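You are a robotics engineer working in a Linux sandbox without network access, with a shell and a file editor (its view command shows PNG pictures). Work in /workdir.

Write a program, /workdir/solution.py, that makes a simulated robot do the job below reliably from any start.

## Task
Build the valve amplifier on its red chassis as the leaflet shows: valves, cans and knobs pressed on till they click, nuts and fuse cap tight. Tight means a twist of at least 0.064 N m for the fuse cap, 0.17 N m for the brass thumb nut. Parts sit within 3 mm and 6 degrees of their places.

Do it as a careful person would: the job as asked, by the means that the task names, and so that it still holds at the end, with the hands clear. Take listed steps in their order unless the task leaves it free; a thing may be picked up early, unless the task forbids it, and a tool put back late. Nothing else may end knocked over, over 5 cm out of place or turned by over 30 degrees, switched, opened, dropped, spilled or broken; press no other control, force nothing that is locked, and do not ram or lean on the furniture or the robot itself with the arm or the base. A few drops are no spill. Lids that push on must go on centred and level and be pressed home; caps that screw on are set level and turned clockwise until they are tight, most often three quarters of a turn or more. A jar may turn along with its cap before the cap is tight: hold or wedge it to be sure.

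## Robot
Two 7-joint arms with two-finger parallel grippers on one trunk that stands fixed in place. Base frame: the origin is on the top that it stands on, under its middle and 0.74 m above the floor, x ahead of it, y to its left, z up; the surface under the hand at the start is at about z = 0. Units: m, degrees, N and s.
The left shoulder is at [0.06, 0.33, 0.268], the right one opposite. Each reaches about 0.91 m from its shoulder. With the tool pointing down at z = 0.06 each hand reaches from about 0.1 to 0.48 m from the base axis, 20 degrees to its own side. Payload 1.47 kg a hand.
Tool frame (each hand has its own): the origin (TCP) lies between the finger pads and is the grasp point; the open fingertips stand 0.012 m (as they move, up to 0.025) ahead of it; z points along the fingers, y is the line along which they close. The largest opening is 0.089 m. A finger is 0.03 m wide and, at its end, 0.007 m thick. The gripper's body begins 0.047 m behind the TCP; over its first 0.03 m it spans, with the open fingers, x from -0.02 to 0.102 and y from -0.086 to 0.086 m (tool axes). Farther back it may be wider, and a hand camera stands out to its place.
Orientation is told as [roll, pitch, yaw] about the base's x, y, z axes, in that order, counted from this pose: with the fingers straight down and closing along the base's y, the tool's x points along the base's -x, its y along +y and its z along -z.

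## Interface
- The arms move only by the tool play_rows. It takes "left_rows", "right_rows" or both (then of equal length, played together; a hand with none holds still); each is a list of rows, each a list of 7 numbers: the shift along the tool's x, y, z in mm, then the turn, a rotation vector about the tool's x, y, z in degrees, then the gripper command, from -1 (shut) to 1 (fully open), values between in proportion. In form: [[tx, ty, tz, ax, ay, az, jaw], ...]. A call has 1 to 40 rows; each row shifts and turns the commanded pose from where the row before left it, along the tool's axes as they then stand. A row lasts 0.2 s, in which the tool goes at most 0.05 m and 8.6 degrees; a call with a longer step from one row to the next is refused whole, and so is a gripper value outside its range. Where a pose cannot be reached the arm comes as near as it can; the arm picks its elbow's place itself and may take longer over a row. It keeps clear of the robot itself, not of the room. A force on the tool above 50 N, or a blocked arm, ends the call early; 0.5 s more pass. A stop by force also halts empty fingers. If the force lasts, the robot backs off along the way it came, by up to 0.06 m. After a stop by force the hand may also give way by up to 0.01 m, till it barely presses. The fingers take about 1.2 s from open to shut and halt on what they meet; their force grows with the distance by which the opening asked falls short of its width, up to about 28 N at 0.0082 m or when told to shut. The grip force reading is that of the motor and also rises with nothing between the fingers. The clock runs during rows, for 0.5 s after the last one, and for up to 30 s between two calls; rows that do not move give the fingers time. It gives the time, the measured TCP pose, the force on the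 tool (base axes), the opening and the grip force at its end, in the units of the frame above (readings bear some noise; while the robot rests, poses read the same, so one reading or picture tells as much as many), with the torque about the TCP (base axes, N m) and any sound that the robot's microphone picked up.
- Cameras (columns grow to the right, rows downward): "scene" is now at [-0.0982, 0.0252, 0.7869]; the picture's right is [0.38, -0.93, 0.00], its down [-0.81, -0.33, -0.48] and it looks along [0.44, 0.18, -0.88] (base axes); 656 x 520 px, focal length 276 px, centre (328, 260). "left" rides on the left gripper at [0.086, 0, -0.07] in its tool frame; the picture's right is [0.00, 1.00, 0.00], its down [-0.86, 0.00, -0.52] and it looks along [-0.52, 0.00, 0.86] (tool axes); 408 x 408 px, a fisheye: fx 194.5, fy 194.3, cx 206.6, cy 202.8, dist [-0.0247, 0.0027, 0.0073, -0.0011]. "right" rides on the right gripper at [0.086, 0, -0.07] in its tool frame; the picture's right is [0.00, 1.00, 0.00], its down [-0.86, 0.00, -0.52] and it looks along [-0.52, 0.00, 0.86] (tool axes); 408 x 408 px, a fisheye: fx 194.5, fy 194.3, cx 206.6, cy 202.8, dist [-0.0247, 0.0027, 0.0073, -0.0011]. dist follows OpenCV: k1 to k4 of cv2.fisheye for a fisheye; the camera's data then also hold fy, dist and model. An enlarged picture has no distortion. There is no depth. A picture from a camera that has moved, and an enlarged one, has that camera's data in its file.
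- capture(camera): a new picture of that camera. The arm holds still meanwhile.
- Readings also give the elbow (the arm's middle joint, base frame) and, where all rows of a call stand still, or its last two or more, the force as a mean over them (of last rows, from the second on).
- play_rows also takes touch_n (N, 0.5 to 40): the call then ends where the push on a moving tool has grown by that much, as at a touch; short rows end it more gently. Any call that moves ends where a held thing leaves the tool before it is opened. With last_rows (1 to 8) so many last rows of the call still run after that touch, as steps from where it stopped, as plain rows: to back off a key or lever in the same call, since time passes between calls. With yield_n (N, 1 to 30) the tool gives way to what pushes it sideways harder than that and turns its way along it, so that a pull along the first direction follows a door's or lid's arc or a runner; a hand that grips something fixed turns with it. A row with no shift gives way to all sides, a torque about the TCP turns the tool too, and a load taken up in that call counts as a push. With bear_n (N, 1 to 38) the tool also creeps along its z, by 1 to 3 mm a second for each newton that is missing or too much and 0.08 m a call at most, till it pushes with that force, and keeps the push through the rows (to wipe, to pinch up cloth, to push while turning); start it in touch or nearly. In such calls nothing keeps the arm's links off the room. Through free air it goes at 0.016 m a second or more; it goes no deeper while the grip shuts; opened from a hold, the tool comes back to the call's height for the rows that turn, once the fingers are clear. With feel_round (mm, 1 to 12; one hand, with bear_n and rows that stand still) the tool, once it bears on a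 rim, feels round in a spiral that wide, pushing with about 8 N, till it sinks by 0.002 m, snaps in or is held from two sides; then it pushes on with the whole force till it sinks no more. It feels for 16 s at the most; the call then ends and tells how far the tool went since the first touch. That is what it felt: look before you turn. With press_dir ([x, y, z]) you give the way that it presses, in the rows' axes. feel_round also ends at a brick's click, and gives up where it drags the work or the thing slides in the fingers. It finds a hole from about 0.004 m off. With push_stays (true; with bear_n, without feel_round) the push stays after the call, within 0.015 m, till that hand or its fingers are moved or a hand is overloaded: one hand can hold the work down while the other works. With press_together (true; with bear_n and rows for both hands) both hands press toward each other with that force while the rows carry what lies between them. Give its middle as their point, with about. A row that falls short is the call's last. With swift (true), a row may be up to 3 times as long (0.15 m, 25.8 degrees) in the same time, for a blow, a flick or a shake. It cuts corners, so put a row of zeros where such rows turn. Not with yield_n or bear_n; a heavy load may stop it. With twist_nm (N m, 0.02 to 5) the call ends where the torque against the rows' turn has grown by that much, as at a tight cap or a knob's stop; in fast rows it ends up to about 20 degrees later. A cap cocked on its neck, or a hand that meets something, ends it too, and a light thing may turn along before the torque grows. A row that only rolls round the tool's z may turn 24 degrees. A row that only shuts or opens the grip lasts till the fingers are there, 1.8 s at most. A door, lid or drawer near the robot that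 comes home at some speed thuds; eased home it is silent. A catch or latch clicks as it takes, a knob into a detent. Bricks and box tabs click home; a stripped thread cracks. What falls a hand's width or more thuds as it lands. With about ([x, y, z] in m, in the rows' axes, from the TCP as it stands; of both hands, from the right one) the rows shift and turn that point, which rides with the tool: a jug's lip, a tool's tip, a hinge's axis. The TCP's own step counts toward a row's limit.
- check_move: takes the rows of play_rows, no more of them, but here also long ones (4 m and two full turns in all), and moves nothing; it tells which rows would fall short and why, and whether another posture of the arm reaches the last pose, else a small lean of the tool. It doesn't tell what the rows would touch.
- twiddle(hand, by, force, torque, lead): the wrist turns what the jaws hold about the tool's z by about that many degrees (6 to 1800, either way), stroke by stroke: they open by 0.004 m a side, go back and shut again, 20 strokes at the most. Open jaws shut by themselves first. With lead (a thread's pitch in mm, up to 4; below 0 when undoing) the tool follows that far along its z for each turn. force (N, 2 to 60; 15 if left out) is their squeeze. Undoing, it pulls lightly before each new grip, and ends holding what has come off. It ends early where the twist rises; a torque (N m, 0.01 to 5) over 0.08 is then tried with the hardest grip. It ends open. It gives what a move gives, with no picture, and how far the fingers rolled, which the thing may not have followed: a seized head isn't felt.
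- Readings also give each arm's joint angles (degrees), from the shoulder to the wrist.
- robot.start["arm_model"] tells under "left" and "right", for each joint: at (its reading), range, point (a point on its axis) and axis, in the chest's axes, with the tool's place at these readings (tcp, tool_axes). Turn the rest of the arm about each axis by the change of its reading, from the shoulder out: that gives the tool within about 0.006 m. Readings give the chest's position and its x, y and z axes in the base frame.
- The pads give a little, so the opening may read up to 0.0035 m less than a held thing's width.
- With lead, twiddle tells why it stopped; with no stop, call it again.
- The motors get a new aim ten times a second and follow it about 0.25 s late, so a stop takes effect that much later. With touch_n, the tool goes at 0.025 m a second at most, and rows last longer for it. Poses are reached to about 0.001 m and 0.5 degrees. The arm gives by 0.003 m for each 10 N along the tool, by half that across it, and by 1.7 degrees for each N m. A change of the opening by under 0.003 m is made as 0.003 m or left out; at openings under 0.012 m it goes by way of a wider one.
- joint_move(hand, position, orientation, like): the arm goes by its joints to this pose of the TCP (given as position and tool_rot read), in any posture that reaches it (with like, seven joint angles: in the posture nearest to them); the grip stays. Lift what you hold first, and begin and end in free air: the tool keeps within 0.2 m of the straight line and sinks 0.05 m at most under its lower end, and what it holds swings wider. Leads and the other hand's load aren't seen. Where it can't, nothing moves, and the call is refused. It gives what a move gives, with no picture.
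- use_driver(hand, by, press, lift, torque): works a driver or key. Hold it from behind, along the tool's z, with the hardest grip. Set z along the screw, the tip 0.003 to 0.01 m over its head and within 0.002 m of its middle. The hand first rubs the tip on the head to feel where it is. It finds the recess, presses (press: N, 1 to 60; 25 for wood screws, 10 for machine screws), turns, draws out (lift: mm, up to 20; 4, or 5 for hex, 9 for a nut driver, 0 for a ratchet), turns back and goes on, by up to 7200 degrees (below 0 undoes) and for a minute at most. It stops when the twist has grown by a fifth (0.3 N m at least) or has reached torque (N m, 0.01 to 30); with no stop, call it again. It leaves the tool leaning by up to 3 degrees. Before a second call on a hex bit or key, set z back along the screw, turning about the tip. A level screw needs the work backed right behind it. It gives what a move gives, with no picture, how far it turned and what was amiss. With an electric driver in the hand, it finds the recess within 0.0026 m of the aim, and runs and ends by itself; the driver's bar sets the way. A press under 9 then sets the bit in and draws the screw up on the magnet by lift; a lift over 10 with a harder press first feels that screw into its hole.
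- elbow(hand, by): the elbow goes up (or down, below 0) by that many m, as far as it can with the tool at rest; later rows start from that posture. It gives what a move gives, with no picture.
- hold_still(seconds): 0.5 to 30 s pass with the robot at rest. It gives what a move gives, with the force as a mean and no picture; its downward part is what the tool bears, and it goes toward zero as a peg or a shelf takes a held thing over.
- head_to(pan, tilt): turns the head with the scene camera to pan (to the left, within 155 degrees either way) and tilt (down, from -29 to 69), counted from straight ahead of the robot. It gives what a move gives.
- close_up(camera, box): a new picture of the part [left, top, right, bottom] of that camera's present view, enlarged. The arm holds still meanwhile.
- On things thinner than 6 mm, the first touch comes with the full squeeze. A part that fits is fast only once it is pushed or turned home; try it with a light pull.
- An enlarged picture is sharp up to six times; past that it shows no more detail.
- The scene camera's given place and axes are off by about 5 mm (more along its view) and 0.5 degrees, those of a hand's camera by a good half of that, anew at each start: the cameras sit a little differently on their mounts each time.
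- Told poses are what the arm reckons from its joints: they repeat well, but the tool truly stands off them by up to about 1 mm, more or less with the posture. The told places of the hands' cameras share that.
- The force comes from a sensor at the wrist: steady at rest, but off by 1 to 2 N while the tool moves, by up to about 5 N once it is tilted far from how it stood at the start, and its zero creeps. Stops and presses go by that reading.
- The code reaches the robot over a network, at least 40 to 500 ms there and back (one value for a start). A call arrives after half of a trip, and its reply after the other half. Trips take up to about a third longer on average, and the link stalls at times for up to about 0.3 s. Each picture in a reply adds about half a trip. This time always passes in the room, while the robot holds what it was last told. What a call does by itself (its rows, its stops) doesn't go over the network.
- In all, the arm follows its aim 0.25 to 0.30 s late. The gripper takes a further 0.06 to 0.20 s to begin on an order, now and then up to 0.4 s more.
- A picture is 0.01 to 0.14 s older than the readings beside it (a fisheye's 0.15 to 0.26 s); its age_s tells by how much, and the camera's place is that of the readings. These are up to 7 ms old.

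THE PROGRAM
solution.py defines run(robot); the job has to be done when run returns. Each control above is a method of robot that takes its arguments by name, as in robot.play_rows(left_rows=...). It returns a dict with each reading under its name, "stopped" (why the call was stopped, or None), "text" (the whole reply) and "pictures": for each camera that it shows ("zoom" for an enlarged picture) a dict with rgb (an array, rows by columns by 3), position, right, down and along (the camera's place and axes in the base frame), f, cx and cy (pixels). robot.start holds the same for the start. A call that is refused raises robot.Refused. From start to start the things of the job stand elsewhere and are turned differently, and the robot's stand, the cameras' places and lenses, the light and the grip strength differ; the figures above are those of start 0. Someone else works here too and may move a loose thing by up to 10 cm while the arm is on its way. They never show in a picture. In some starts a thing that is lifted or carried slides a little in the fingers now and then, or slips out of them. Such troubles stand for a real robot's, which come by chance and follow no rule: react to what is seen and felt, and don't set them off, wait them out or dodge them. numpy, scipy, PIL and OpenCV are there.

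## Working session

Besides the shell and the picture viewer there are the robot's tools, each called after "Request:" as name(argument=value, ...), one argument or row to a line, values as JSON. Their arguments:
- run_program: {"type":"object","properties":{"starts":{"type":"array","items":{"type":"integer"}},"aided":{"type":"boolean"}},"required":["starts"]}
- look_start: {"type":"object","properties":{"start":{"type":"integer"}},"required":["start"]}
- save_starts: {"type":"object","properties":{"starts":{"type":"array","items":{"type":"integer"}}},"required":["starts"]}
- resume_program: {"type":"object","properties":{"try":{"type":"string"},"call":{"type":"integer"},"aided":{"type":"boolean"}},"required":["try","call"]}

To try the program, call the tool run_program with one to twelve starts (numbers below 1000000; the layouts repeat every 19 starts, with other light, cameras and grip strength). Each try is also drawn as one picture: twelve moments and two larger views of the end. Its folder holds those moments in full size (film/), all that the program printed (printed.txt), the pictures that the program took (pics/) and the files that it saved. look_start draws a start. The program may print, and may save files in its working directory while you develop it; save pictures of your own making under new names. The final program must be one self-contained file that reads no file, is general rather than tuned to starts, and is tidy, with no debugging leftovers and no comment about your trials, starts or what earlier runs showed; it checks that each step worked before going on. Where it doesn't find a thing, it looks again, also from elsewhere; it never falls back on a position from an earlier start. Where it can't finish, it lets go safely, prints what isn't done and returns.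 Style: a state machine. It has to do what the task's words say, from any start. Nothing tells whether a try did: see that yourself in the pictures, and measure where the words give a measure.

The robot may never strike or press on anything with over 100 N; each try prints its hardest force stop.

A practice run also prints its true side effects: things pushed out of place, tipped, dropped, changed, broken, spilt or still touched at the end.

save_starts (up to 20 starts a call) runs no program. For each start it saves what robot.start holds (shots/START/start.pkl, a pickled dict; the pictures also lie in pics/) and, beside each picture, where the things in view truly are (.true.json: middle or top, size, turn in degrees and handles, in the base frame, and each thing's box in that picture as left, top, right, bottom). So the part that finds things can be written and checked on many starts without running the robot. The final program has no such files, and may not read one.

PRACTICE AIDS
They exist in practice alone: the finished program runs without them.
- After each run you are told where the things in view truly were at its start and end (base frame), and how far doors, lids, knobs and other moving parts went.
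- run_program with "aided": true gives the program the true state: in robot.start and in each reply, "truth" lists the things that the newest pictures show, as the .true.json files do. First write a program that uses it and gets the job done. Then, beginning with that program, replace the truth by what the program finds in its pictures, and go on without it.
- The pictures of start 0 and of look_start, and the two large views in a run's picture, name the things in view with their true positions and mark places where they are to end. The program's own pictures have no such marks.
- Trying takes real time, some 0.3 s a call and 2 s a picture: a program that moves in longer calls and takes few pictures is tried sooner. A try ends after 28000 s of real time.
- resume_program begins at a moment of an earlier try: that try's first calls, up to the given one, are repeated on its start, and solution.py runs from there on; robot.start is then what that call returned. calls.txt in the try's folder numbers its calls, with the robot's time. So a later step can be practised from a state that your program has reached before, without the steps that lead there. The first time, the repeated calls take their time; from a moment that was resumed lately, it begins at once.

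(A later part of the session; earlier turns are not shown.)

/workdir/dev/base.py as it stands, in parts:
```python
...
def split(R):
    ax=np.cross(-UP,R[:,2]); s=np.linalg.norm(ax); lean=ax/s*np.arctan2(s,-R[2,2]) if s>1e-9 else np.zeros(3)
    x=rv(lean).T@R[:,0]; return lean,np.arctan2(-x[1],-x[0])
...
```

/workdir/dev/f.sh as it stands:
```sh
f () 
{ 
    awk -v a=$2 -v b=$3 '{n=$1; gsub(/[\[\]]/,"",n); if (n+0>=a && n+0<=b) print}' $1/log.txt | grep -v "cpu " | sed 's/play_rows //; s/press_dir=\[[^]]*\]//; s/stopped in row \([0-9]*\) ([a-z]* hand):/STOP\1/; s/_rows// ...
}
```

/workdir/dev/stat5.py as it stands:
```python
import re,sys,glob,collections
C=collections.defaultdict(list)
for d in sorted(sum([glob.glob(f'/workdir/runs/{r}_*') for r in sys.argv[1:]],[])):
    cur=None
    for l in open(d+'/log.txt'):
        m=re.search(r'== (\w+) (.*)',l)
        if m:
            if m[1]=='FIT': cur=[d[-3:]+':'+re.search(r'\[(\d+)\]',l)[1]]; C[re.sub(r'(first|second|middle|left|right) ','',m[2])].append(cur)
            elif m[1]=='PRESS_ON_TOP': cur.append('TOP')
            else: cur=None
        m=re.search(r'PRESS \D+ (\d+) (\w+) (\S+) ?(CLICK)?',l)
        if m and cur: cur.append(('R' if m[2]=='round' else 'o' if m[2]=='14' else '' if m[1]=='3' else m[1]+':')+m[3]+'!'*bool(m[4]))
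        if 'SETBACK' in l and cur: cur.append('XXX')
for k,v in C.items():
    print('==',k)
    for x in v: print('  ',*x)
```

Request:
run_program(
  starts=[333,336,337,338,339,340,341,343,345,347,348,350],
  aided=true,
)

```text
start 333: the program ran to its end; ended at 1554 s after 888 calls; force stops 0; side effects: none; picture: runs/039_start333/film.png
truly, at the start (base frame, m): amplifier chassis middle [0.29, 0.231, 0.077], turned -147.0 degrees; fuse middle [0.23, 0.01, 0.025], turned -90.0 degrees; valve guard middle [0.375, -0.07, 0.02], turned -90.0 degrees; small valve middle [0.338, 0.464, 0.02], turned 93.0 degrees; screening can middle [0.337, 0.552, 0.023], turned 47.0 degrees; power valve middle [0.305, 0.01, 0.053], turned -90.0 degrees; small valve middle [0.296, 0.461, 0.019], turned 30.0 degrees; screening can middle [0.363, 0.41, 0.023], turned -174.0 degrees; power valve middle [0.284, -0.094, 0.024], turned 51.0 degrees; rectifier valve middle [0.144, -0.038, 0.015], turned -62.0 degrees; cream knob middle [0.147, 0.535, 0.01], turned 135.0 degrees; cream knob middle [0.386, 0.466, 0.019], turned 139.0 degrees; cream knob middle [0.205, 0.571, 0.019], turned -149.0 degrees; fuse cap middle [0.347, -0.248, 0.011], turned 97.0 degrees; brass thumb nut middle [0.22, -0.2, 0.016], turned -179.0 degrees; brass thumb nut middle [0.28, -0.211, 0.011], turned -112.0 degrees
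truly, at the end (base frame, m): amplifier chassis middle [0.29, 0.231, 0.077], turned -146.0 degrees; fuse middle [0.182, 0.231, 0.061], turned 150.0 degrees; valve guard middle [0.286, 0.235, 0.138], turned 34.0 degrees; small valve middle [0.317, 0.256, 0.076], turned 171.0 degrees; screening can middle [0.355, 0.281, 0.077], turned 50.0 degrees; power valve middle [0.267, 0.222, 0.088], turned -150.0 degrees; small valve middle [0.355, 0.281, 0.075], turned -83.0 degrees; screening can middle [0.317, 0.255, 0.077], turned -90.0 degrees; power valve middle [0.222, 0.191, 0.088], turned 9.0 degrees; rectifier valve middle [0.321, 0.185, 0.082], turned 17.0 degrees; cream knob middle [0.296, 0.304, 0.058], turned 144.0 degrees; cream knob middle [0.341, 0.334, 0.058], turned 58.0 degrees; cream knob middle [0.25, 0.273, 0.058], turned 121.0 degrees; fuse cap middle [0.182, 0.231, 0.066], turned -163.0 degrees; brass thumb nut middle [0.386, 0.301, 0.148], turned 116.0 degrees; brass thumb nut middle [0.188, 0.17, 0.148], turned 71.0 degrees
first small valve t=321 put_down
first nut t=776 tight0.27@2194
second nut t=968 tight0.26@2133
fuse cap t=1379 tight0.22@1077
The amplifier is built.
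end t=1554 calls=888 real=2498 cpu=120

start 336: the program ran to its end; ended at 1812 s after 909 calls; force stops 0; side effects: none; picture: runs/039_start336/film.png
truly, at the start (base frame, m): amplifier chassis middle [0.303, 0.228, 0.077], turned 16.0 degrees; fuse middle [0.23, 0.01, 0.025], turned -90.0 degrees; valve guard middle [0.375, -0.07, 0.02], turned -90.0 degrees; small valve middle [0.223, 0.313, 0.011], turned -80.0 degrees; screening can middle [0.357, 0.609, 0.021], turned -31.0 degrees; power valve middle [0.305, 0.01, 0.053], turned -90.0 degrees; small valve middle [0.345, 0.53, 0.02], turned -65.0 degrees; screening can middle [0.414, 0.43, 0.022], turned 66.0 degrees; power valve middle [0.257, -0.143, 0.024], turned 52.0 degrees; rectifier valve middle [0.251, -0.06, 0.024], turned -119.0 degrees; cream knob middle [0.259, 0.593, 0.019], turned 26.0 degrees; cream knob middle [0.196, 0.491, 0.019], turned -40.0 degrees; cream knob middle [0.244, 0.515, 0.019], turned -173.0 degrees; fuse cap middle [0.172, -0.041, 0.011], turned 170.0 degrees; brass thumb nut middle [0.199, -0.111, 0.016], turned -32.0 degrees; brass thumb nut middle [0.202, -0.183, 0.016], turned -162.0 degrees
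truly, at the end (base frame, m): amplifier chassis middle [0.304, 0.228, 0.077], turned 16.0 degrees; fuse middle [0.407, 0.195, 0.061], turned 10.0 degrees; valve guard middle [0.306, 0.223, 0.138], turned -164.0 degrees; small valve middle [0.271, 0.213, 0.076], turned 169.0 degrees; screening can middle [0.27, 0.214, 0.077], turned -21.0 degrees; power valve middle [0.38, 0.244, 0.088], turned -40.0 degrees; small valve middle [0.226, 0.201, 0.075], turned 85.0 degrees; screening can middle [0.226, 0.201, 0.077], turned -24.0 degrees; power valve middle [0.329, 0.229, 0.088], turned -111.0 degrees; rectifier valve middle [0.289, 0.282, 0.082], turned -121.0 degrees; cream knob middle [0.328, 0.176, 0.058], turned 116.0 degrees; cream knob middle [0.222, 0.146, 0.058], turned -161.0 degrees; cream knob middle [0.275, 0.161, 0.058], turned 56.0 degrees; fuse cap middle [0.406, 0.195, 0.066], turned -98.0 degrees; brass thumb nut middle [0.19, 0.191, 0.148], turned 41.0 degrees; brass thumb nut middle [0.419, 0.255, 0.148], turned -169.0 degrees
first small valve: the fingers met something on their way to the part
first small valve t=364 Xpick@168
second small valve: the fingers met something on their way to the part
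second small valve: the fingers met something on their way to the part
second small valve: the fingers cannot get at the small valve
second small valve: the fingers met something on their way to the part
second small valve t=645 Xpick@221 Xpick@234 Xclear_way@254 clear_way drag Xpick@297 put_down
first nut t=1119 tight0.29@2258
second nut t=1344 tight0.33@2187
fuse cap t=1656 tight0.21@1082
The amplifier is built.
end t=1812 calls=909 real=2817 cpu=155

start 337: the program ran to its end; ended at 1496 s after 861 calls; force stops 0; side effects: none; picture: runs/039_start337/film.png
truly, at the start (base frame, m): amplifier chassis middle [0.275, 0.225, 0.077], turned -90.0 degrees; fuse middle [0.23, 0.01, 0.025], turned -90.0 degrees; valve guard middle [0.375, -0.07, 0.02], turned -90.0 degrees; small valve middle [0.208, 0.442, 0.02], turned 170.0 degrees; screening can middle [0.372, 0.391, 0.023], turned -17.0 degrees; power valve middle [0.305, 0.01, 0.053], turned -90.0 degrees; small valve middle [0.303, 0.465, 0.02], turned 107.0 degrees; screening can middle [0.241, 0.6, 0.023], turned 23.0 degrees; power valve middle [0.084, -0.108, 0.016], turned -169.0 degrees; rectifier valve middle [0.294, -0.108, 0.024], turned -121.0 degrees; cream knob middle [0.303, 0.611, 0.014], turned -10.0 degrees; cream knob middle [0.249, 0.511, 0.019], turned -53.0 degrees; cream knob middle [0.199, 0.401, 0.019], turned 89.0 degrees; fuse cap middle [0.222, -0.196, 0.021], turned 82.0 degrees; brass thumb nut middle [0.292, -0.186, 0.016], turned -96.0 degrees; brass thumb nut middle [0.23, -0.155, 0.016], turned -90.0 degrees
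truly, at the end (base frame, m): amplifier chassis middle [0.275, 0.225, 0.077], turned -90.0 degrees; valve guard middle [0.27, 0.225, 0.138], turned -90.0 degrees; small valve middle [0.27, 0.306, 0.076], turned -64.0 degrees; screening can middle [0.27, 0.307, 0.077], turned -71.0 degrees; power valve middle [0.27, 0.201, 0.088], turned -69.0 degrees; small valve middle [0.27, 0.261, 0.075], turned -69.0 degrees; screening can middle [0.27, 0.261, 0.077], turned -64.0 degrees; power valve middle [0.271, 0.146, 0.088], turned 172.0 degrees; rectifier valve middle [0.332, 0.225, 0.082], turned 132.0 degrees; cream knob middle [0.218, 0.27, 0.058], turned -74.0 degrees; cream knob middle [0.218, 0.215, 0.058], turned 17.0 degrees; cream knob middle [0.218, 0.325, 0.058], turned 99.0 degrees; fuse cap middle [0.216, 0.135, 0.066], turned 88.0 degrees; brass thumb nut middle [0.27, 0.344, 0.148], turned -142.0 degrees; brass thumb nut middle [0.27, 0.106, 0.148], turned 142.0 degrees; blue patch lead middle [0.468, 0.593, 0.011]
first nut t=739 tight0.28@2175
second nut t=945 tight0.34@2192
fuse cap t=1304 tight0.12@1085
left knob t=1434 put_down
The amplifier is built.
end t=1496 calls=861 real=2350 cpu=122

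start 338: the program ran to its end; ended at 1309 s after 786 calls; force stops 0; side effects: none; picture: runs/039_start338/film.png
truly, at the start (base frame, m): amplifier chassis middle [0.292, 0.208, 0.077], turned 22.0 degrees; fuse middle [0.23, 0.01, 0.025], turned -90.0 degrees; valve guard middle [0.375, -0.07, 0.02], turned -90.0 degrees; small valve middle [0.277, 0.595, 0.019], turned 7.0 degrees; screening can middle [0.216, 0.594, 0.023], turned 80.0 degrees; power valve middle [0.313, -0.023, 0.024], turned 117.0 degrees; small valve middle [0.408, 0.451, 0.02], turned -85.0 degrees; screening can middle [0.259, 0.333, 0.014], turned 59.0 degrees; power valve middle [0.305, -0.07, 0.053], turned -90.0 degrees; rectifier valve middle [0.211, -0.122, 0.024], turned 13.0 degrees; cream knob middle [0.406, 0.581, 0.019], turned -118.0 degrees; cream knob middle [0.236, 0.446, 0.019], turned 25.0 degrees; cream knob middle [0.323, 0.523, 0.019], turned 18.0 degrees; fuse cap middle [0.324, -0.264, 0.011], turned 90.0 degrees; brass thumb nut middle [0.18, -0.062, 0.009], turned -57.0 degrees; brass thumb nut middle [0.178, -0.181, 0.011], turned 84.0 degrees
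truly, at the end (base frame, m): amplifier chassis middle [0.292, 0.208, 0.077], turned 22.0 degrees; fuse middle [0.397, 0.188, 0.061], turned 20.0 degrees; valve guard middle [0.294, 0.203, 0.138], turned -158.0 degrees; small valve middle [0.261, 0.189, 0.075], turned 62.0 degrees; screening can middle [0.261, 0.189, 0.077], turned -20.0 degrees; power valve middle [0.366, 0.233, 0.088], turned -79.0 degrees; small valve middle [0.218, 0.172, 0.075], turned 108.0 degrees; screening can middle [0.218, 0.172, 0.077], turned -163.0 degrees; power valve middle [0.315, 0.213, 0.088], turned 30.0 degrees; rectifier valve middle [0.271, 0.259, 0.082], turned -135.0 degrees; cream knob middle [0.323, 0.159, 0.058], turned -79.0 degrees; cream knob middle [0.221, 0.117, 0.058], turned -72.0 degrees; cream knob middle [0.272, 0.138, 0.058], turned -111.0 degrees; fuse cap middle [0.398, 0.188, 0.066], turned -84.0 degrees; brass thumb nut middle [0.184, 0.158, 0.148], turned 15.0 degrees; brass thumb nut middle [0.404, 0.249, 0.148], turned -90.0 degrees
first power valve: the part did not go home
first power valve t=186 Xfit@119
first nut t=700 tight0.27@2199
second nut t=898 tight0.25@2185
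fuse cap t=1176 tight0.13@1077
The amplifier is built.
end t=1309 calls=786 real=2117 cpu=117

start 339: the program ran to its end; ended at 622 s after 549 calls; force stops 0; side effects: none; picture: runs/039_start339/film.png
truly, at the start (base frame, m): amplifier chassis middle [0.284, 0.204, 0.077], turned 176.0 degrees; fuse middle [0.23, 0.01, 0.025], turned -90.0 degrees; valve guard middle [0.375, -0.07, 0.02], turned -90.0 degrees; small valve middle [0.273, 0.563, 0.02], turned 10.0 degrees; screening can middle [0.251, 0.438, 0.023], turned 2.0 degrees; power valve middle [0.305, 0.01, 0.053], turned -90.0 degrees; small valve middle [0.145, 0.563, 0.011], turned -5.0 degrees; screening can middle [0.381, 0.478, 0.023], turned -84.0 degrees; power valve middle [0.302, 0.058, 0.024], turned 175.0 degrees; rectifier valve middle [0.334, -0.117, 0.024], turned 23.0 degrees; cream knob middle [0.352, 0.401, 0.019], turned 30.0 degrees; cream knob middle [0.141, 0.5, 0.01], turned 151.0 degrees; cream knob middle [0.309, 0.55, 0.019], turned -105.0 degrees; fuse cap middle [0.259, -0.106, 0.021], turned -69.0 degrees; brass thumb nut middle [0.304, -0.215, 0.011], turned -9.0 degrees; brass thumb nut middle [0.176, -0.17, 0.011], turned 97.0 degrees
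truly, at the end (base frame, m): amplifier chassis middle [0.284, 0.204, 0.077], turned 176.0 degrees; fuse middle [0.23, 0.01, 0.025], turned -90.0 degrees; valve guard middle [0.285, 0.21, 0.138], turned -4.0 degrees; small valve middle [0.366, 0.203, 0.075], turned 79.0 degrees; screening can middle [0.366, 0.203, 0.077], turned 40.0 degrees; power valve middle [0.26, 0.212, 0.088], turned -168.0 degrees; small valve middle [0.32, 0.207, 0.075], turned -130.0 degrees; screening can middle [0.32, 0.207, 0.077], turned 29.0 degrees; power valve middle [0.207, 0.215, 0.088], turned -129.0 degrees; rectifier valve middle [0.281, 0.149, 0.082], turned -110.0 degrees; cream knob middle [0.352, 0.401, 0.019], turned 30.0 degrees; cream knob middle [0.141, 0.5, 0.01], turned 151.0 degrees; cream knob middle [0.309, 0.55, 0.019], turned -105.0 degrees; fuse cap middle [0.26, -0.11, 0.02], turned -73.0 degrees; brass thumb nut middle [0.304, -0.215, 0.011], turned -9.0 degrees; brass thumb nut middle [0.359, -0.039, 0.02], turned 91.0 degrees
first nut: found nowhere to look from
first nut: found nowhere to look from
first nut: found nowhere to look from
first nut: found nowhere to look from
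first nut: found nowhere to look from
first nut: found nowhere to look from
first nut: found nowhere to look from
first nut: found nowhere to look from
first nut: found nowhere to look from
first nut: found nowhere to look from
first nut: found nowhere to look from
first nut: found nowhere to look from
first nut: found nowhere to look from
first nut: found nowhere to look from
Not done: first nut, second nut, fuse, fuse cap, middle knob, left knob, right knob
end t=622 calls=549 real=1472 cpu=129  Xfit@358 Xfit@372 Xfit@386 Xfit@400 Xfit@414 Xfit@428 Xfit@442 Xfit@456 Xfit@470 Xfit@484 Xfit@498 Xfit@512 Xfit@526 Xfit@540 put_down

start 340: the program ran to its end; ended at 1334 s after 840 calls; force stops 0; side effects: none; picture: runs/039_start340/film.png
truly, at the start (base frame, m): amplifier chassis middle [0.299, 0.256, 0.077], turned -7.0 degrees; fuse middle [0.23, 0.01, 0.025], turned -90.0 degrees; valve guard middle [0.375, -0.07, 0.02], turned -90.0 degrees; small valve middle [0.303, 0.444, 0.02], turned 67.0 degrees; screening can middle [0.122, 0.425, 0.014], turned 4.0 degrees; power valve middle [0.305, 0.01, 0.053], turned -90.0 degrees; small valve middle [0.26, 0.58, 0.019], turned -48.0 degrees; screening can middle [0.418, 0.462, 0.023], turned -102.0 degrees; power valve middle [0.305, -0.07, 0.053], turned -90.0 degrees; rectifier valve middle [0.27, -0.284, 0.015], turned -52.0 degrees; cream knob middle [0.342, 0.607, 0.01], turned 40.0 degrees; cream knob middle [0.356, 0.402, 0.019], turned -30.0 degrees; cream knob middle [0.332, 0.495, 0.019], turned 111.0 degrees; fuse cap middle [0.23, -0.045, 0.025], turned -90.0 degrees; brass thumb nut middle [0.191, -0.102, 0.016], turned -32.0 degrees; brass thumb nut middle [0.25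, -0.112, 0.016], turned -163.0 degrees
truly, at the end (base frame, m): amplifier chassis middle [0.299, 0.256, 0.077], turned -7.0 degrees; fuse middle [0.381, 0.186, 0.061], turned -10.0 degrees; valve guard middle [0.297, 0.25, 0.138], turned 173.0 degrees; small valve middle [0.263, 0.255, 0.075], turned 16.0 degrees; screening can middle [0.217, 0.261, 0.077], turned -71.0 degrees; power valve middle [0.322, 0.248, 0.088], turned -55.0 degrees; small valve middle [0.217, 0.261, 0.075], turned 82.0 degrees; screening can middle [0.262, 0.255, 0.077], turned 8.0 degrees; power valve middle [0.375, 0.241, 0.088], turned -60.0 degrees; rectifier valve middle [0.306, 0.311, 0.082], turned -106.0 degrees; cream knob middle [0.192, 0.211, 0.058], turned 59.0 degrees; cream knob middle [0.247, 0.205, 0.058], turned -111.0 degrees; cream knob middle [0.302, 0.198, 0.058], turned -9.0 degrees; fuse cap middle [0.381, 0.186, 0.066], turned -10.0 degrees; brass thumb nut middle [0.18, 0.265, 0.148], turned 171.0 degrees; brass thumb nut middle [0.416, 0.236, 0.148], turned -141.0 degrees
first nut t=763 tight0.26@2182
second nut t=946 tight0.28@2187
fuse cap t=1191 tight0.16@1081
The amplifier is built.
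end t=1334 calls=839 real=2181 cpu=111

start 341: the program ran to its end; ended at 1836 s after 991 calls; force stops 0; side effects: none; picture: runs/039_start341/film.png
truly, at the start (base frame, m): amplifier chassis middle [0.296, 0.25, 0.077], turned 178.0 degrees; fuse middle [0.23, 0.01, 0.025], turned -90.0 degrees; valve guard middle [0.375, -0.07, 0.02], turned -90.0 degrees; small valve middle [0.366, 0.579, 0.02], turned 9.0 degrees; screening can middle [0.405, 0.401, 0.023], turned 166.0 degrees; power valve middle [0.316, -0.021, 0.024], turned 128.0 degrees; small valve middle [0.399, 0.49, 0.019], turned -147.0 degrees; screening can middle [0.358, 0.423, 0.023], turned 170.0 degrees; power valve middle [0.305, -0.07, 0.053], turned -90.0 degrees; rectifier valve middle [0.334, -0.228, 0.018], turned -15.0 degrees; cream knob middle [0.254, 0.477, 0.019], turned -65.0 degrees; cream knob middle [0.242, 0.428, 0.019], turned -92.0 degrees; cream knob middle [0.196, 0.451, 0.019], turned -7.0 degrees; fuse cap middle [0.263, -0.152, 0.02], turned -178.0 degrees; brass thumb nut middle [0.177, -0.152, 0.011], turned 80.0 degrees; brass thumb nut middle [0.181, -0.077, 0.011], turned -99.0 degrees
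truly, at the end (base frame, m): amplifier chassis middle [0.296, 0.25, 0.077], turned 178.0 degrees; fuse middle [0.208, 0.313, 0.061], turned -175.0 degrees; valve guard middle [0.297, 0.256, 0.138], turned 178.0 degrees; small valve middle [0.331, 0.254, 0.076], turned 124.0 degrees; screening can middle [0.332, 0.253, 0.077], turned 3.0 degrees; power valve middle [0.272, 0.256, 0.088], turned -19.0 degrees; small valve middle [0.378, 0.252, 0.075], turned 110.0 degrees; screening can middle [0.378, 0.252, 0.077], turned 40.0 degrees; power valve middle [0.218, 0.258, 0.088], turned 120.0 degrees; rectifier valve middle [0.294, 0.194, 0.082], turned -171.0 degrees; cream knob middle [0.343, 0.305, 0.058], turned -34.0 degrees; cream knob middle [0.398, 0.303, 0.058], turned -43.0 degrees; cream knob middle [0.288, 0.307, 0.058], turned 13.0 degrees; fuse cap middle [0.208, 0.312, 0.066], turned 164.0 degrees; brass thumb nut middle [0.177, 0.26, 0.148], turned -15.0 degrees; brass thumb nut middle [0.415, 0.25, 0.148], turned -90.0 degrees
first small valve: the fingers did not close on the part as they should
first small valve t=336 Xpick@168
second small valve t=420 search
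second can: the part did not go home
second can t=666 Xfit@353
first nut t=940 tight0.32@2186
second nut t=1282 put_down tight0.26@2194
fuse cap t=1668 tight0.12@1068
The amplifier is built.
end t=1835 calls=991 real=3029 cpu=125

start 343: the program ran to its end; ended at 1562 s after 833 calls; force stops 0; side effects: none; picture: runs/039_start343/film.png
truly, at the start (base frame, m): amplifier chassis middle [0.285, 0.213, 0.077], turned -90.0 degrees; fuse middle [0.23, -0.003, 0.025], turned -89.0 degrees; valve guard middle [0.376, -0.081, 0.02], turned -89.0 degrees; small valve middle [0.261, 0.489, 0.019], turned -59.0 degrees; screening can middle [0.301, 0.609, 0.021], turned -31.0 degrees; power valve middle [0.305, -0.002, 0.053], turned -89.0 degrees; small valve middle [0.202, 0.594, 0.019], turned -161.0 degrees; screening can middle [0.271, 0.399, 0.023], turned -6.0 degrees; power valve middle [0.316, -0.052, 0.024], turned -103.0 degrees; rectifier valve middle [0.249, -0.186, 0.024], turned -58.0 degrees; cream knob middle [0.319, 0.545, 0.019], turned -111.0 degrees; cream knob middle [0.381, 0.403, 0.019], turned -112.0 degrees; cream knob middle [0.399, 0.542, 0.019], turned -44.0 degrees; fuse cap middle [0.231, -0.058, 0.025], turned -89.0 degrees; brass thumb nut middle [0.206, -0.113, 0.016], turned 166.0 degrees; brass thumb nut middle [0.196, -0.172, 0.016], turned -21.0 degrees
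truly, at the end (base frame, m): amplifier chassis middle [0.285, 0.213, 0.077], turned -90.0 degrees; fuse middle [0.226, 0.124, 0.061], turned -89.0 degrees; valve guard middle [0.28, 0.214, 0.138], turned -90.0 degrees; small valve middle [0.28, 0.295, 0.075], turned -58.0 degrees; screening can middle [0.28, 0.249, 0.077], turned 128.0 degrees; power valve middle [0.28, 0.136, 0.088], turned -139.0 degrees; small valve middle [0.28, 0.25, 0.076], turned -51.0 degrees; screening can middle [0.28, 0.295, 0.077], turned 130.0 degrees; power valve middle [0.281, 0.19, 0.088], turned -140.0 degrees; rectifier valve middle [0.341, 0.214, 0.082], turned 140.0 degrees; cream knob middle [0.228, 0.258, 0.058], turned -71.0 degrees; cream knob middle [0.228, 0.203, 0.058], turned 149.0 degrees; cream knob middle [0.228, 0.313, 0.058], turned -76.0 degrees; fuse cap middle [0.226, 0.123, 0.066], turned -88.0 degrees; brass thumb nut middle [0.279, 0.332, 0.148], turned -180.0 degrees; brass thumb nut middle [0.28, 0.094, 0.148], turned -23.0 degrees
first nut t=771 tight0.27@2182
second nut t=977 tight0.27@2146
fuse cap t=1346 tight0.19@1087
left knob t=1508 put_down
The amplifier is built.
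end t=1562 calls=833 real=2702 cpu=119

start 345: the program ran to its end; ended at 1505 s after 911 calls; force stops 0; side effects: none; picture: runs/039_start345/film.png
truly, at the start (base frame, m): amplifier chassis middle [0.275, 0.225, 0.077], turned -90.0 degrees; fuse middle [0.23, 0.01, 0.025], turned -90.0 degrees; valve guard middle [0.375, -0.07, 0.02], turned -90.0 degrees; small valve middle [0.328, 0.406, 0.02], turned -43.0 degrees; screening can middle [0.419, 0.437, 0.023], turned -12.0 degrees; power valve middle [0.305, 0.01, 0.053], turned -90.0 degrees; small valve middle [0.352, 0.529, 0.02], turned 172.0 degrees; screening can middle [0.385, 0.357, 0.014], turned 38.0 degrees; power valve middle [0.26, -0.216, 0.021], turned -109.0 degrees; rectifier valve middle [0.314, -0.212, 0.02], turned -111.0 degrees; cream knob middle [0.27, 0.5, 0.019], turned -177.0 degrees; cream knob middle [0.272, 0.43, 0.019], turned 144.0 degrees; cream knob middle [0.249, 0.557, 0.019], turned 139.0 degrees; fuse cap middle [0.21, -0.185, 0.021], turned -84.0 degrees; brass thumb nut middle [0.273, -0.117, 0.016], turned 144.0 degrees; brass thumb nut middle [0.181, -0.118, 0.009], turned -114.0 degrees
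truly, at the end (base frame, m): amplifier chassis middle [0.275, 0.225, 0.077], turned -90.0 degrees; fuse middle [0.217, 0.135, 0.061], turned -90.0 degrees; valve guard middle [0.27, 0.226, 0.138], turned -90.0 degrees; small valve middle [0.27, 0.261, 0.075], turned 96.0 degrees; screening can middle [0.27, 0.307, 0.077], turned -140.0 degrees; power valve middle [0.271, 0.147, 0.088], turned -140.0 degrees; small valve middle [0.27, 0.307, 0.075], turned 34.0 degrees; screening can middle [0.27, 0.261, 0.077], turned 137.0 degrees; power valve middle [0.271, 0.201, 0.088], turned -176.0 degrees; rectifier valve middle [0.331, 0.225, 0.082], turned 153.0 degrees; cream knob middle [0.218, 0.325, 0.058], turned 62.0 degrees; cream knob middle [0.218, 0.27, 0.058], turned -116.0 degrees; cream knob middle [0.218, 0.215, 0.058], turned 69.0 degrees; fuse cap middle [0.217, 0.135, 0.066], turned 85.0 degrees; brass thumb nut middle [0.271, 0.106, 0.148], turned -5.0 degrees; brass thumb nut middle [0.27, 0.344, 0.148], turned 92.0 degrees
second small valve t=346 put_down
first nut t=749 tight0.31@2197
second nut t=1011 tight0.28@2264
fuse cap t=1336 tight0.16@1083
left knob t=1454 put_down
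The amplifier is built.
end t=1505 calls=911 real=2481 cpu=117

start 347: the program ran to its end; ended at 1617 s after 1027 calls; force stops 0; side effects: none; picture: runs/039_start347/film.png
truly, at the start (base frame, m): amplifier chassis middle [0.275, 0.225, 0.077], turned -90.0 degrees; valve guard middle [0.375, -0.07, 0.02], turned -90.0 degrees; small valve middle [0.318, 0.461, 0.019], turned -171.0 degrees; screening can middle [0.284, 0.377, 0.014], turned -90.0 degrees; power valve middle [0.305, 0.01, 0.053], turned -90.0 degrees; small valve middle [0.399, 0.41, 0.02], turned -167.0 degrees; screening can middle [0.323, 0.581, 0.023], turned 68.0 degrees; power valve middle [0.305, -0.07, 0.053], turned -90.0 degrees; rectifier valve middle [0.293, -0.122, 0.024], turned 21.0 degrees; cream knob middle [0.221, 0.503, 0.019], turned -80.0 degrees; cream knob middle [0.179, 0.6, 0.014], turned -36.0 degrees; cream knob middle [0.234, 0.396, 0.019], turned 85.0 degrees; fuse cap middle [0.253, -0.073, 0.021], turned -85.0 degrees; brass thumb nut middle [0.255, -0.199, 0.016], turned -16.0 degrees; brass thumb nut middle [0.079, -0.127, 0.007], turned 168.0 degrees; amplifier leaflet middle [0.561, 0.188, 0.133], turned -97.0 degrees
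truly, at the end (base frame, m): amplifier chassis middle [0.275, 0.225, 0.077], turned -90.0 degrees; valve guard middle [0.269, 0.226, 0.138], turned -90.0 degrees; small valve middle [0.27, 0.308, 0.076], turned -146.0 degrees; screening can middle [0.27, 0.261, 0.077], turned 14.0 degrees; power valve middle [0.27, 0.201, 0.088], turned -70.0 degrees; small valve middle [0.27, 0.261, 0.075], turned -114.0 degrees; screening can middle [0.27, 0.307, 0.077], turned 89.0 degrees; power valve middle [0.27, 0.147, 0.088], turned -140.0 degrees; rectifier valve middle [0.331, 0.225, 0.082], turned 141.0 degrees; cream knob middle [0.218, 0.325, 0.058], turned -131.0 degrees; cream knob middle [0.218, 0.215, 0.058], turned -161.0 degrees; cream knob middle [0.218, 0.27, 0.058], turned -176.0 degrees; fuse cap middle [0.216, 0.135, 0.066], turned 123.0 degrees; brass thumb nut middle [0.27, 0.106, 0.148], turned -119.0 degrees; brass thumb nut middle [0.27, 0.344, 0.148], turned -157.0 degrees; blue patch lead middle [0.468, 0.593, 0.011]
first small valve: the part did not go home
first small valve t=274 Xfit@188
second small valve: the part did not go home
second small valve: the part did not go home
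second small valve: the part did not go home
second small valve t=438 Xfit@251 Xfit@271 Xfit@290 put_down
first can: the part did not go home
first can: the part did not go home
first can t=580 Xfit@376 Xfit@391
second can t=731 clear_way put_down put_down
first nut t=970 tight0.27@2181
second nut t=1159 tight0.27@2183
fuse cap t=1452 tight0.14@1077
The amplifier is built.
end t=1617 calls=1027 real=2795 cpu=153

start 348: the program ran to its end; ended at 616 s after 640 calls; force stops 2, the hardest at 50 N; side effects: va rectifier on the floor; picture: runs/039_start348/film.png
truly, at the start (base frame, m): amplifier chassis middle [0.252, 0.224, 0.077], turned -99.0 degrees; fuse middle [0.23, 0.01, 0.025], turned -90.0 degrees; valve guard middle [0.375, -0.07, 0.02], turned -90.0 degrees; small valve middle [0.115, 0.547, 0.011], turned -48.0 degrees; screening can middle [0.406, 0.494, 0.023], turned -16.0 degrees; power valve middle [0.305, -0.024, 0.024], turned -7.0 degrees; small valve middle [0.26, 0.587, 0.019], turned -20.0 degrees; screening can middle [0.236, 0.412, 0.023], turned -19.0 degrees; power valve middle [0.305, -0.07, 0.053], turned -90.0 degrees; rectifier valve middle [0.304, -0.187, 0.024], turned -10.0 degrees; cream knob middle [0.262, 0.533, 0.019], turned -2.0 degrees; cream knob middle [0.208, 0.549, 0.019], turned -170.0 degrees; cream knob middle [0.383, 0.645, 0.01], turned -13.0 degrees; fuse cap middle [0.171, -0.113, 0.011], turned -167.0 degrees; brass thumb nut middle [0.267, -0.122, 0.016], turned 104.0 degrees; brass thumb nut middle [0.216, -0.184, 0.016], turned 76.0 degrees
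truly, at the end (base frame, m): amplifier chassis middle [0.25, 0.225, 0.077], turned -99.0 degrees; fuse middle [0.23, 0.01, 0.025], turned -90.0 degrees; valve guard middle [0.375, -0.07, 0.02], turned -90.0 degrees; small valve middle [0.115, 0.547, 0.011], turned -48.0 degrees; screening can middle [0.406, 0.494, 0.023], turned -16.0 degrees; power valve middle [0.305, -0.026, 0.025], turned -88.0 degrees; small valve middle [0.26, 0.587, 0.019], turned -20.0 degrees; screening can middle [0.236, 0.412, 0.023], turned -19.0 degrees; power valve middle [0.305, -0.07, 0.053], turned -90.0 degrees; rectifier valve middle [0.283, -0.456, -0.725], turned 10.0 degrees; cream knob middle [0.262, 0.533, 0.019], turned -2.0 degrees; cream knob middle [0.208, 0.549, 0.019], turned -170.0 degrees; cream knob middle [0.383, 0.645, 0.01], turned -13.0 degrees; fuse cap middle [0.171, -0.113, 0.011], turned -167.0 degrees; brass thumb nut middle [0.267, -0.122, 0.016], turned 104.0 degrees; brass thumb nut middle [0.216, -0.184, 0.016], turned 76.0 degrees
rectifier: the part has slipped
rectifier: no rectifier was found
rectifier: no rectifier was found
rectifier: no rectifier was found
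rectifier: the right hand did not get there: stopped in row 2 (right hand): the arm was blocked; the commanded pose is now the measured one
rectifier: the right hand did not get there: stopped in row 2 (right hand): the force on the tool passed its limit at 50 N (the readings are from after the stop); the commanded pose is now the measured one
rectifier: no rectifier was found
rectifier: the fingers did not close on the part as they should
rectifier: the fingers did not close on the part as they should
rectifier: the part has slipped
rectifier: the fingers did not close on the part as they should
rectifier: the fingers did not close on the part as they should
rectifier: the fingers did not close on the part as they should
rectifier: the fingers did not close on the part as they should
Not done: rectifier, first power valve, second power valve, first small valve, second small valve, first can, second can, guard, first nut, second nut, fuse, fuse cap, middle knob, left knob, right knob
end t=616 calls=640 real=1266 cpu=158  Xpick@65 !thud@67 search search search search search search search search Xsearch@165 search search search search search search search Xsearch@257 search search search search search search search Xsearch@356 !out of reach@357 !leant@360 !leant@362 !leant@368 Xsearch@368 !leant@370 Xsearch@370 !leant@372 search search search search search search Xsearch@450 !out of reach@451 search search search search search Xpick@532 Xpick@544 Xpick@557 search search search search Xpick@600 Xpick@612 Xpick@624 Xpick@636

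start 350: the program ran to its end; ended at 1619 s after 943 calls; force stops 0; side effects: none; picture: runs/039_start350/film.png
truly, at the start (base frame, m): amplifier chassis middle [0.311, 0.188, 0.077], turned 174.0 degrees; fuse middle [0.23, 0.01, 0.025], turned -90.0 degrees; valve guard middle [0.375, -0.07, 0.02], turned -90.0 degrees; small valve middle [0.332, 0.318, 0.011], turned -94.0 degrees; screening can middle [0.322, 0.563, 0.023], turned 2.0 degrees; power valve middle [0.322, 0.044, 0.024], turned 28.0 degrees; small valve middle [0.358, 0.34, 0.011], turned 52.0 degrees; screening can middle [0.374, 0.569, 0.023], turned 162.0 degrees; power valve middle [0.307, -0.109, 0.025], turned 68.0 degrees; rectifier valve middle [0.21, -0.268, 0.015], turned -154.0 degrees; cream knob middle [0.249, 0.532, 0.019], turned 150.0 degrees; cream knob middle [0.196, 0.479, 0.019], turned 24.0 degrees; cream knob middle [0.303, 0.612, 0.014], turned -109.0 degrees; fuse cap middle [0.235, -0.098, 0.02], turned -42.0 degrees; brass thumb nut middle [0.208, -0.16, 0.016], turned -130.0 degrees; brass thumb nut middle [0.178, -0.061, 0.01], turned 30.0 degrees
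truly, at the end (base frame, m): amplifier chassis middle [0.311, 0.188, 0.077], turned 174.0 degrees; fuse middle [0.228, 0.257, 0.061], turned 180.0 degrees; valve guard middle [0.312, 0.194, 0.138], turned 174.0 degrees; small valve middle [0.393, 0.185, 0.075], turned 144.0 degrees; screening can middle [0.347, 0.189, 0.077], turned 160.0 degrees; power valve middle [0.288, 0.196, 0.088], turned -73.0 degrees; small valve middle [0.347, 0.19, 0.075], turned 170.0 degrees; screening can middle [0.393, 0.184, 0.077], turned 147.0 degrees; power valve middle [0.234, 0.202, 0.088], turned 8.0 degrees; rectifier valve middle [0.305, 0.133, 0.082], turned -164.0 degrees; cream knob middle [0.416, 0.234, 0.058], turned 60.0 degrees; cream knob middle [0.362, 0.24, 0.058], turned 36.0 degrees; cream knob middle [0.307, 0.246, 0.058], turned -126.0 degrees; fuse cap middle [0.228, 0.257, 0.066], turned -152.0 degrees; brass thumb nut middle [0.43, 0.18, 0.148], turned 154.0 degrees; brass thumb nut middle [0.193, 0.206, 0.148], turned -79.0 degrees
first power valve: the part has slipped
first power valve t=212 Xpick@101 search
first nut t=753 tight0.27@2208
second nut t=1083 tight0.28@2352
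fuse cap t=1468 search search search search search search tight0.18@1072
The amplifier is built.
end t=1619 calls=943 real=2656 cpu=138
```

```bash
cd /workdir/runs; . ../dev/f.sh; f 039_start348 57 70 260; echo; f 039_start339 338 350 330
```

```text
57 61.8 check_move right=9  every row is in reach
58 64.5 right=9 swift=True  R [256.3,-212.2,147.8] [0.0,0.1,-60.0] F[0.1,0.1,0.1] T[-0.01,0.01,0.0] w88.8/0.2 q[60,-53,-30,167,-27,64,-67]
59 64.5 close_up camera=right 
   [59] INSPECT rectifier [ 303.1 -187.9   23.5] -> [ 303.8 -186.9   23.4] [0.98, -0.17, -0.04] s1.21 err[-0.2  0.1 -0.6] tilt 92/92
   [59] == PICK rectifier
60 64.5 check_move right=12  right hand would fall short: row 3, 4, 5, 6, 7, 8, 9, 10, 11, 12 (row 3: joint 4 at its end (1 is at the shoulder); short by 0.009 m and 7.0 degrees; another posture of the arm reaches the last pose)
61 64.5 check_move right=15  every row is in reach
62 69.5 right=10 swift=True  R [289.9,-202.2,72.5] [-20.1,-2.4,170.2] F[0.0,-0.4,0.4] T[0.01,-0.01,0.0] w45.1/0.1 q[42,-32,-30,177,9,26,18]
63 72.2 right=10 touch_n=4  R [291.4,-192.1,43.8] [-20.0,-2.4,170.2] F[0.3,-0.3,-0.2] T[0.02,0.04,0.01] w45.1/0.0 q[57,-23,-39,176,18,15,11]
64 73.6 right=1  R [291.5,-192.1,44.3] [-20.1,-2.4,170.2] F[0.0,-0.2,0.2] T[-0.01,0.0,0.0] w29.5/27.5 q[56,-23,-39,176,18,15,12]
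65 74.9 right=2  R [291.5,-191.8,94.1] [-20.1,-2.3,170.1] F[0.0,-0.3,0.2] T[0.0,0.01,-0.01] w0.0/7.1 q[40,-36,-25,175,8,31,22] STOP2 the held thing left the tool
   [65] SETBACK the part has slipped
   [65] == RECOVER rectifier
66 75.7 right=1  R [291.4,-191.8,93.9] [-20.1,-2.4,170.1] F[0.1,-0.4,0.1] T[0.02,0.01,0.0] w0.0/22.6 q[40,-36,-25,175,8,31,22]
67 77.3 right=1  R [291.4,-191.8,93.9] [-20.1,-2.4,170.1] F[0.0,-0.4,0.2] T[0.01,0.0,0.0] w40.1/0.1 q[40,-36,-25,175,8,31,22] heard: thud
   [67] == CHOOSE rectifier
   [67] == SEARCH rectifier
68 77.3 check_move right=7  every row is in reach
69 79.5 right=7 swift=True  R [305.0,-139.4,239.3] [0.0,0.1,-129.7] F[-0.2,-0.1,0.0] T[0.01,-0.03,-0.01] w40.1/0.1 q[54,-33,-14,144,-8,68,-5]
70 79.5 close_up camera=right 

338 497.0 close_up camera=right 
339 497.0 check_move right=13  every row is in reach
340 500.8 right=13 swift=True  R [143.1,-132.9,136.7] [-0.1,0.2,35.7] F[0.3,-0.3,-0.4] T[0.04,0.04,0.0] w48.3/0.0 q[80,-52,-14,172,-13,60,-138]
341 500.8 close_up camera=right 
   [341] INSPECT thumb nut [ 176.2 -170.1   11.6] -> [ 176.2 -169.9   12. ] [-0.99, -0.1, 0.01] s1.89 err[0.2 0.1 1. ] tilt 89/90
   [341] == PICK first nut
342 500.8 check_move right=21  every row is in reach
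343 507.9 right=15 swift=True  R [159.3,-162.8,62.8] [14.0,43.4,-164.3] F[1.0,-0.4,0.1] T[0.04,0.13,0.04] w40.5/0.2 q[118,-27,-17,178,-59,63,139]
344 510.8 right=11 touch_n=4  R [159.2,-168.1,32.4] [14.0,43.9,-164.3] F[1.2,0.0,0.1] T[-0.01,0.14,-0.01] w40.5/0.1 q[117,-14,-18,178,-65,55,148]
345 512.3 right=1  R [159.1,-167.6,33.1] [13.9,43.9,-164.3] F[1.6,0.4,2.8] T[0.01,0.14,-0.02] w23.1/27.5 q[117,-14,-17,178,-65,55,148]
346 513.4 right=2  R [159.2,-168.6,81.8] [14.0,43.8,-164.3] F[1.3,-0.3,-0.6] T[0.02,0.14,0.02] w23.1/28.1 q[121,-36,-17,180,-55,71,135]
   [346]  R phi-45[-11,36]x-3
   [346] == DECIDE first nut
   [346] == FIT first nut
347 513.4 check_move right=18  right hand would fall short: row 5, 6, 7, 12, 13, 14, 15, 16, 17, 18 (row 5: the arm would meet the robot's body; short by 0.04 m and 0.0 degrees; another posture of the arm reaches the last pose)
348 513.4 check_move right=17  right hand would fall short: row 5, 6, 7, 13, 14, 15, 16, 17 (row 5: the arm would meet the robot's body; short by 0.04 m and 0.0 degrees; another posture of the arm reaches the last pose)
349 513.4 check_move right=18  right hand would fall short: row 5, 6, 7, 13, 14, 15, 16, 17, 18 (row 5: the arm would meet the robot's body; short by 0.04 m and 0.0 degrees; another posture of the arm reaches the last pose)
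350 513.4 check_move right=18  right hand would fall short: row 5, 6, 7, 12, 13, 14, 15, 16, 17, 18 (row 5: the arm would meet the robot's body; short by 0.04 m and 0.0 degrees; another posture of the arm reaches the last pose)
```

```bash
cd /workdir/runs; python ../dev/stat5.py 039 > /tmp/s5.txt; python - <<'E'
import re,collections
k=None
for l in open('/tmp/s5.txt'):
    if l.startswith('=='):
        if k: print(k,dict(C))
        k=l.strip(); C=collections.Counter(); continue
    n=l.count(' o'); C[(n,'R' if ' R' in l else '')]+=1
    if (' R' in l or 'XXX' in l or 'TOP' in l) and len(l.split())>2: print('     ',l.strip()[:170])
print(k,dict(C))
E
```

```text
== rectifier {(0, ''): 8, (1, ''): 2, (2, ''): 1}
      338:104 9.5 20:4.4 23:3.4 28:0.9 33:0.1 38:-2.8 38:-5.6 -5.7 XXX
== power valve {(0, ''): 22, (1, ''): 1}
      340:167 o8.0 20:8.3 o8.3 20:8.1 o8.1 20:8.1 o8.2 20:8.2 o8.1 20:8.1 R0.8! 0.7! 0.7!
      347:169 o4.0 20:3.4 3.8 23:3.3 28:2.7 33:1.1 38:-0.3 38:-1.0 -0.7 XXX
      347:229 o6.8 20:5.8 o6.4 20:5.7 o6.4 20:5.4 5.9 23:5.7 28:4.4 33:3.6 38:0.8 38:-2.5 -12.8 XXX
      347:254 o-7.2 20:-10.3 -10.0 23:-10.2 28:-15.8 33:-17.7 38:-18.0 38:-18.4 -17.5 XXX
      347:274 o-8.6 20:-13.9 -11.5 23:-13.1 28:-14.9 33:-16.6 38:-18.8 38:-19.3 -17.5 XXX
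== small valve {(1, ''): 21, (5, 'R'): 1, (2, ''): 3, (3, ''): 1}
      337:259 7.7 8:5.9 o5.9 8:5.9 o5.9 8:5.9 o5.9 8:5.9 o5.6 8:5.6 R-1.7 -1.7 23:-3.0! -3.0!
      341:284 9.3 8:9.2 o9.2 8:9.2 o9.2 8:9.2 o9.1 8:9.1 o9.2 8:9.2 R1.6 1.7 23:1.1 28:-4.7! -4.9!
      341:333 9.4 8:9.4 o9.4 8:9.4 o9.3 8:9.3 o9.3 8:9.3 o9.3 8:9.3 R7.0 XXX
      347:356 17.2 8:10.2 o4.9 8:4.8 23:4.6 28:4.5 33:-2.4 38:-18.7 -18.4 XXX
      347:379 4.7 8:0.5 23:-0.7 28:-12.2 -11.5 XXX
== can {(0, ''): 5, (2, ''): 3, (1, ''): 4, (4, 'R'): 3, (3, ''): 7, (4, ''): 3}
      333:339 18.1 6:18.1 o18.1 6:18.1 o18.3 6:18.3 o15.5 6:13.6 o6.8 6:3.9 R-1.8
== guard {(4, 'R'): 1, (0, ''): 8, (2, ''): 1, (3, ''): 1}
      347:533 5.0 5:5.0 o5.0 5:5.0 o5.0 5:5.0 o5.2 5:5.2 o5.2 5:5.2 R-0.8
== nut {(0, ''): 26, (2, ''): 4, (1, ''): 1, (3, ''): 2, (4, 'R'): 1}
== fuse {(0, ''): 5, (3, ''): 2, (1, ''): 2, (2, ''): 1}
== fuse cap {(3, ''): 2, (0, ''): 4, (2, ''): 4}
== knob {(1, ''): 9, (2, ''): 10, (0, ''): 8, (3, ''): 2, (4, ''): 1}
```

```bash
cd /workdir/runs; grep -A40 "== small valve" /tmp/s5.txt | grep -v XXX | head -14 | cut -c1-100; . ../dev/f.sh; f 039_start347 176 190 250 | grep -v PRESS; f 039_start338 110 121 250 | grep -v PRESS
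```

```text
== small valve
   333:196 o6.6 20:0.8! 0.8!
   333:235 o8.7 20:5.1 23:2.2! 2.3!
   336:193 o7.9 20:1.8! 1.8!
   336:339 o7.1 20:1.5! 1.6! 1.6!
   337:177 o6.5 20:3.1 0.4! 0.4!
   337:221 o8.6 20:1.5! 1.6! 1.6!
   338:198 o7.4 20:1.5! 1.5!
   338:235 o8.4 20:1.6! 1.6!
   339:171 o6.4 20:0.2! 0.2!
   339:210 o8.5 20:2.1! 2.1!
   340:167 o8.0 20:8.3 o8.3 20:8.1 o8.1 20:8.1 o8.2 20:8.2 o8.1 20:8.1 R0.8! 0.7! 0.7!
   340:216 o7.4 20:7.3 o7.3 20:0.4! 0.2! 0.1!
   341:193 o7.7 20:1.6! 1.7!
176 233.0 check_move right=21  every row is in reach
177 237.5 right=18 swift=True  R [268.0,304.7,138.2] [-0.1,0.0,110.4] F[-0.1,0.1,0.3] T[-0.03,-0.02,0.01] w20.7/27.6 q[87,48,-25,66,19,70,132]
178 237.5 close_up camera=right 
   [178] HOLD phi-0[10,47]x-0  err[-1.   2.   1.7] tilt 0/2 -> phi-2[15,53]x0  err[-0.8  1.4 -3. ] tilt 2/2
179 239.2 right=4 touch_n=4  R [269.1,303.9,126.8] [0.1,-1.6,109.8] F[-0.2,0.3,-0.1] T[-0.04,-0.04,0.01] w20.7/27.8 q[88,47,-26,69,22,67,131]
180 242.7 right=14 bear_n=3   R [269.4,304.3,119.2] [-0.1,-1.6,109.8] F[0.3,0.3,2.8] T[-0.06,-0.1,0.0] w20.7/28.1 q[88,48,-26,70,22,66,131]
181 243.8 right=3 bear_n=20   R [269.2,307.0,118.6] [-0.1,-2.3,109.9] F[-1.8,-1.1,16.8] T[-0.13,0.12,0.01] w20.7/28.1 q[88,48,-26,70,22,66,130]
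182 244.8 right=2 bear_n=3   R [269.3,305.0,119.0] [-0.2,-1.9,109.9] F[0.0,3.1,6.4] T[0.13,-0.17,0.01] w20.7/27.8 q[88,48,-26,70,22,66,131]
183 245.8 right=2 bear_n=23   R [269.0,306.3,118.5] [-0.2,-2.1,110.0] F[-1.4,0.5,18.6] T[-0.13,0.06,0.02] w20.7/27.8 q[88,48,-26,70,22,66,131]
184 246.8 right=2 bear_n=28   R [270.2,308.1,117.9] [-0.4,-2.5,110.0] F[-0.8,0.9,23.2] T[-0.08,0.1,0.02] w20.7/28.0 q[88,48,-26,70,22,65,130]
185 247.8 right=2 bear_n=33   R [271.4,310.2,116.3] [-0.8,-2.8,110.0] F[0.4,3.0,28.0] T[-0.03,0.04,0.03] w21.3/27.7 q[88,48,-26,70,22,64,130]
186 248.8 right=2 bear_n=38   R [272.6,312.0,114.9] [-1.2,-3.2,110.0] F[2.3,5.7,31.5] T[-0.01,0.01,0.03] w21.6/27.5 q[88,48,-26,70,22,63,130]
187 249.8 right=2 bear_n=38   R [273.2,312.9,114.1] [-1.4,-3.5,110.1] F[2.5,7.3,33.9] T[-0.01,0.01,0.03] w21.6/27.0 q[88,48,-26,70,23,63,130]
188 251.0 right=3 bear_n=3   R [270.6,306.8,114.5] [-0.5,-2.1,110.0] F[1.5,3.8,10.6] T[0.1,-0.11,0.02] w21.3/27.7 q[88,48,-26,70,22,65,131]
   [188] SETBACK the part did not go home
   [188] == RECOVER first small valve
189 251.8 right=1  R [270.7,306.8,114.5] [-0.5,-2.1,110.0] F[1.6,3.6,10.6] T[0.08,-0.1,0.02] w21.3/28.5 q[88,48,-26,70,22,65,131]
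190 252.9 right=2  R [269.3,303.3,163.6] [0.4,-1.0,109.9] F[-0.5,0.5,0.0] T[-0.06,-0.08,0.02] w21.3/28.0 q[87,46,-26,65,20,73,132]
110 149.8 close_up camera=right 
   [110] HOLD phi0[-9,28]x-0  err[ 0.3 -2.   0.3] tilt 0/0 -> phi0[-9,28]x-0  err[ 0.3 -2.   0.3] tilt 0/0
111 152.1 right=6 touch_n=4  R [316.0,212.1,118.5] [0.1,-0.1,99.7] F[0.1,-0.3,-0.3] T[0.05,0.02,0.01] w29.7/28.2 q[86,34,-26,92,17,58,134]
112 155.8 right=15 bear_n=3   R [316.0,211.8,113.8] [-0.2,0.3,100.2] F[-0.3,-3.4,2.8] T[-0.08,0.05,0.0] w29.7/27.9 q[86,34,-26,93,17,57,134]
113 157.2 right=3 bear_n=20   R [316.2,212.7,108.7] [-0.1,0.3,100.2] F[-3.0,-7.6,13.8] T[-0.32,0.17,0.0] w29.7/27.9 q[86,35,-26,92,17,57,134]
114 158.3 right=2 bear_n=23   R [315.8,214.7,107.7] [-0.1,-0.1,100.3] F[-4.3,-6.1,18.6] T[-0.27,0.23,-0.01] w29.7/28.1 q[86,35,-26,92,17,56,134]
115 159.4 right=2 bear_n=28   R [315.8,214.5,105.2] [-0.1,-0.4,100.2] F[-4.6,-9.3,23.0] T[-0.2,0.34,0.02] w29.7/27.5 q[85,35,-26,93,18,56,134]
116 160.4 right=2 bear_n=33   R [316.2,214.6,104.4] [0.1,-0.7,100.2] F[-6.6,-13.5,31.3] T[-0.16,0.51,0.0] w29.7/27.6 q[85,35,-25,93,18,56,134]
117 161.5 right=2 bear_n=38   R [316.0,215.7,101.5] [0.1,-0.8,100.3] F[-7.4,-12.1,32.2] T[-0.16,0.55,-0.02] w29.7/27.6 q[85,35,-25,93,18,55,133]
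118 162.6 right=2 bear_n=38   R [316.2,216.5,98.7] [0.1,-0.7,100.3] F[-7.8,-11.9,33.4] T[-0.24,0.54,0.01] w29.0/27.8 q[85,36,-25,93,18,55,133]
119 163.8 right=3 bear_n=3   R [315.3,216.0,98.6] [-0.5,-0.8,100.3] F[0.6,4.3,1.4] T[0.34,0.05,0.01] w29.7/28.2 q[85,35,-25,94,18,54,134]
   [119] SETBACK the part did not go home
   [119] == RECOVER first power valve
120 164.7 right=1  R [315.3,215.9,98.6] [-0.5,-0.8,100.3] F[0.5,4.5,1.6] T[0.31,0.04,0.0] w29.7/27.6 q[85,35,-25,94,18,54,134]
121 166.0 right=3  R [315.7,213.1,154.9] [0.1,0.0,99.9] F[0.2,-0.3,-0.5] T[0.05,0.04,0.0] w29.7/28.2 q[86,31,-26,90,15,62,136]
```

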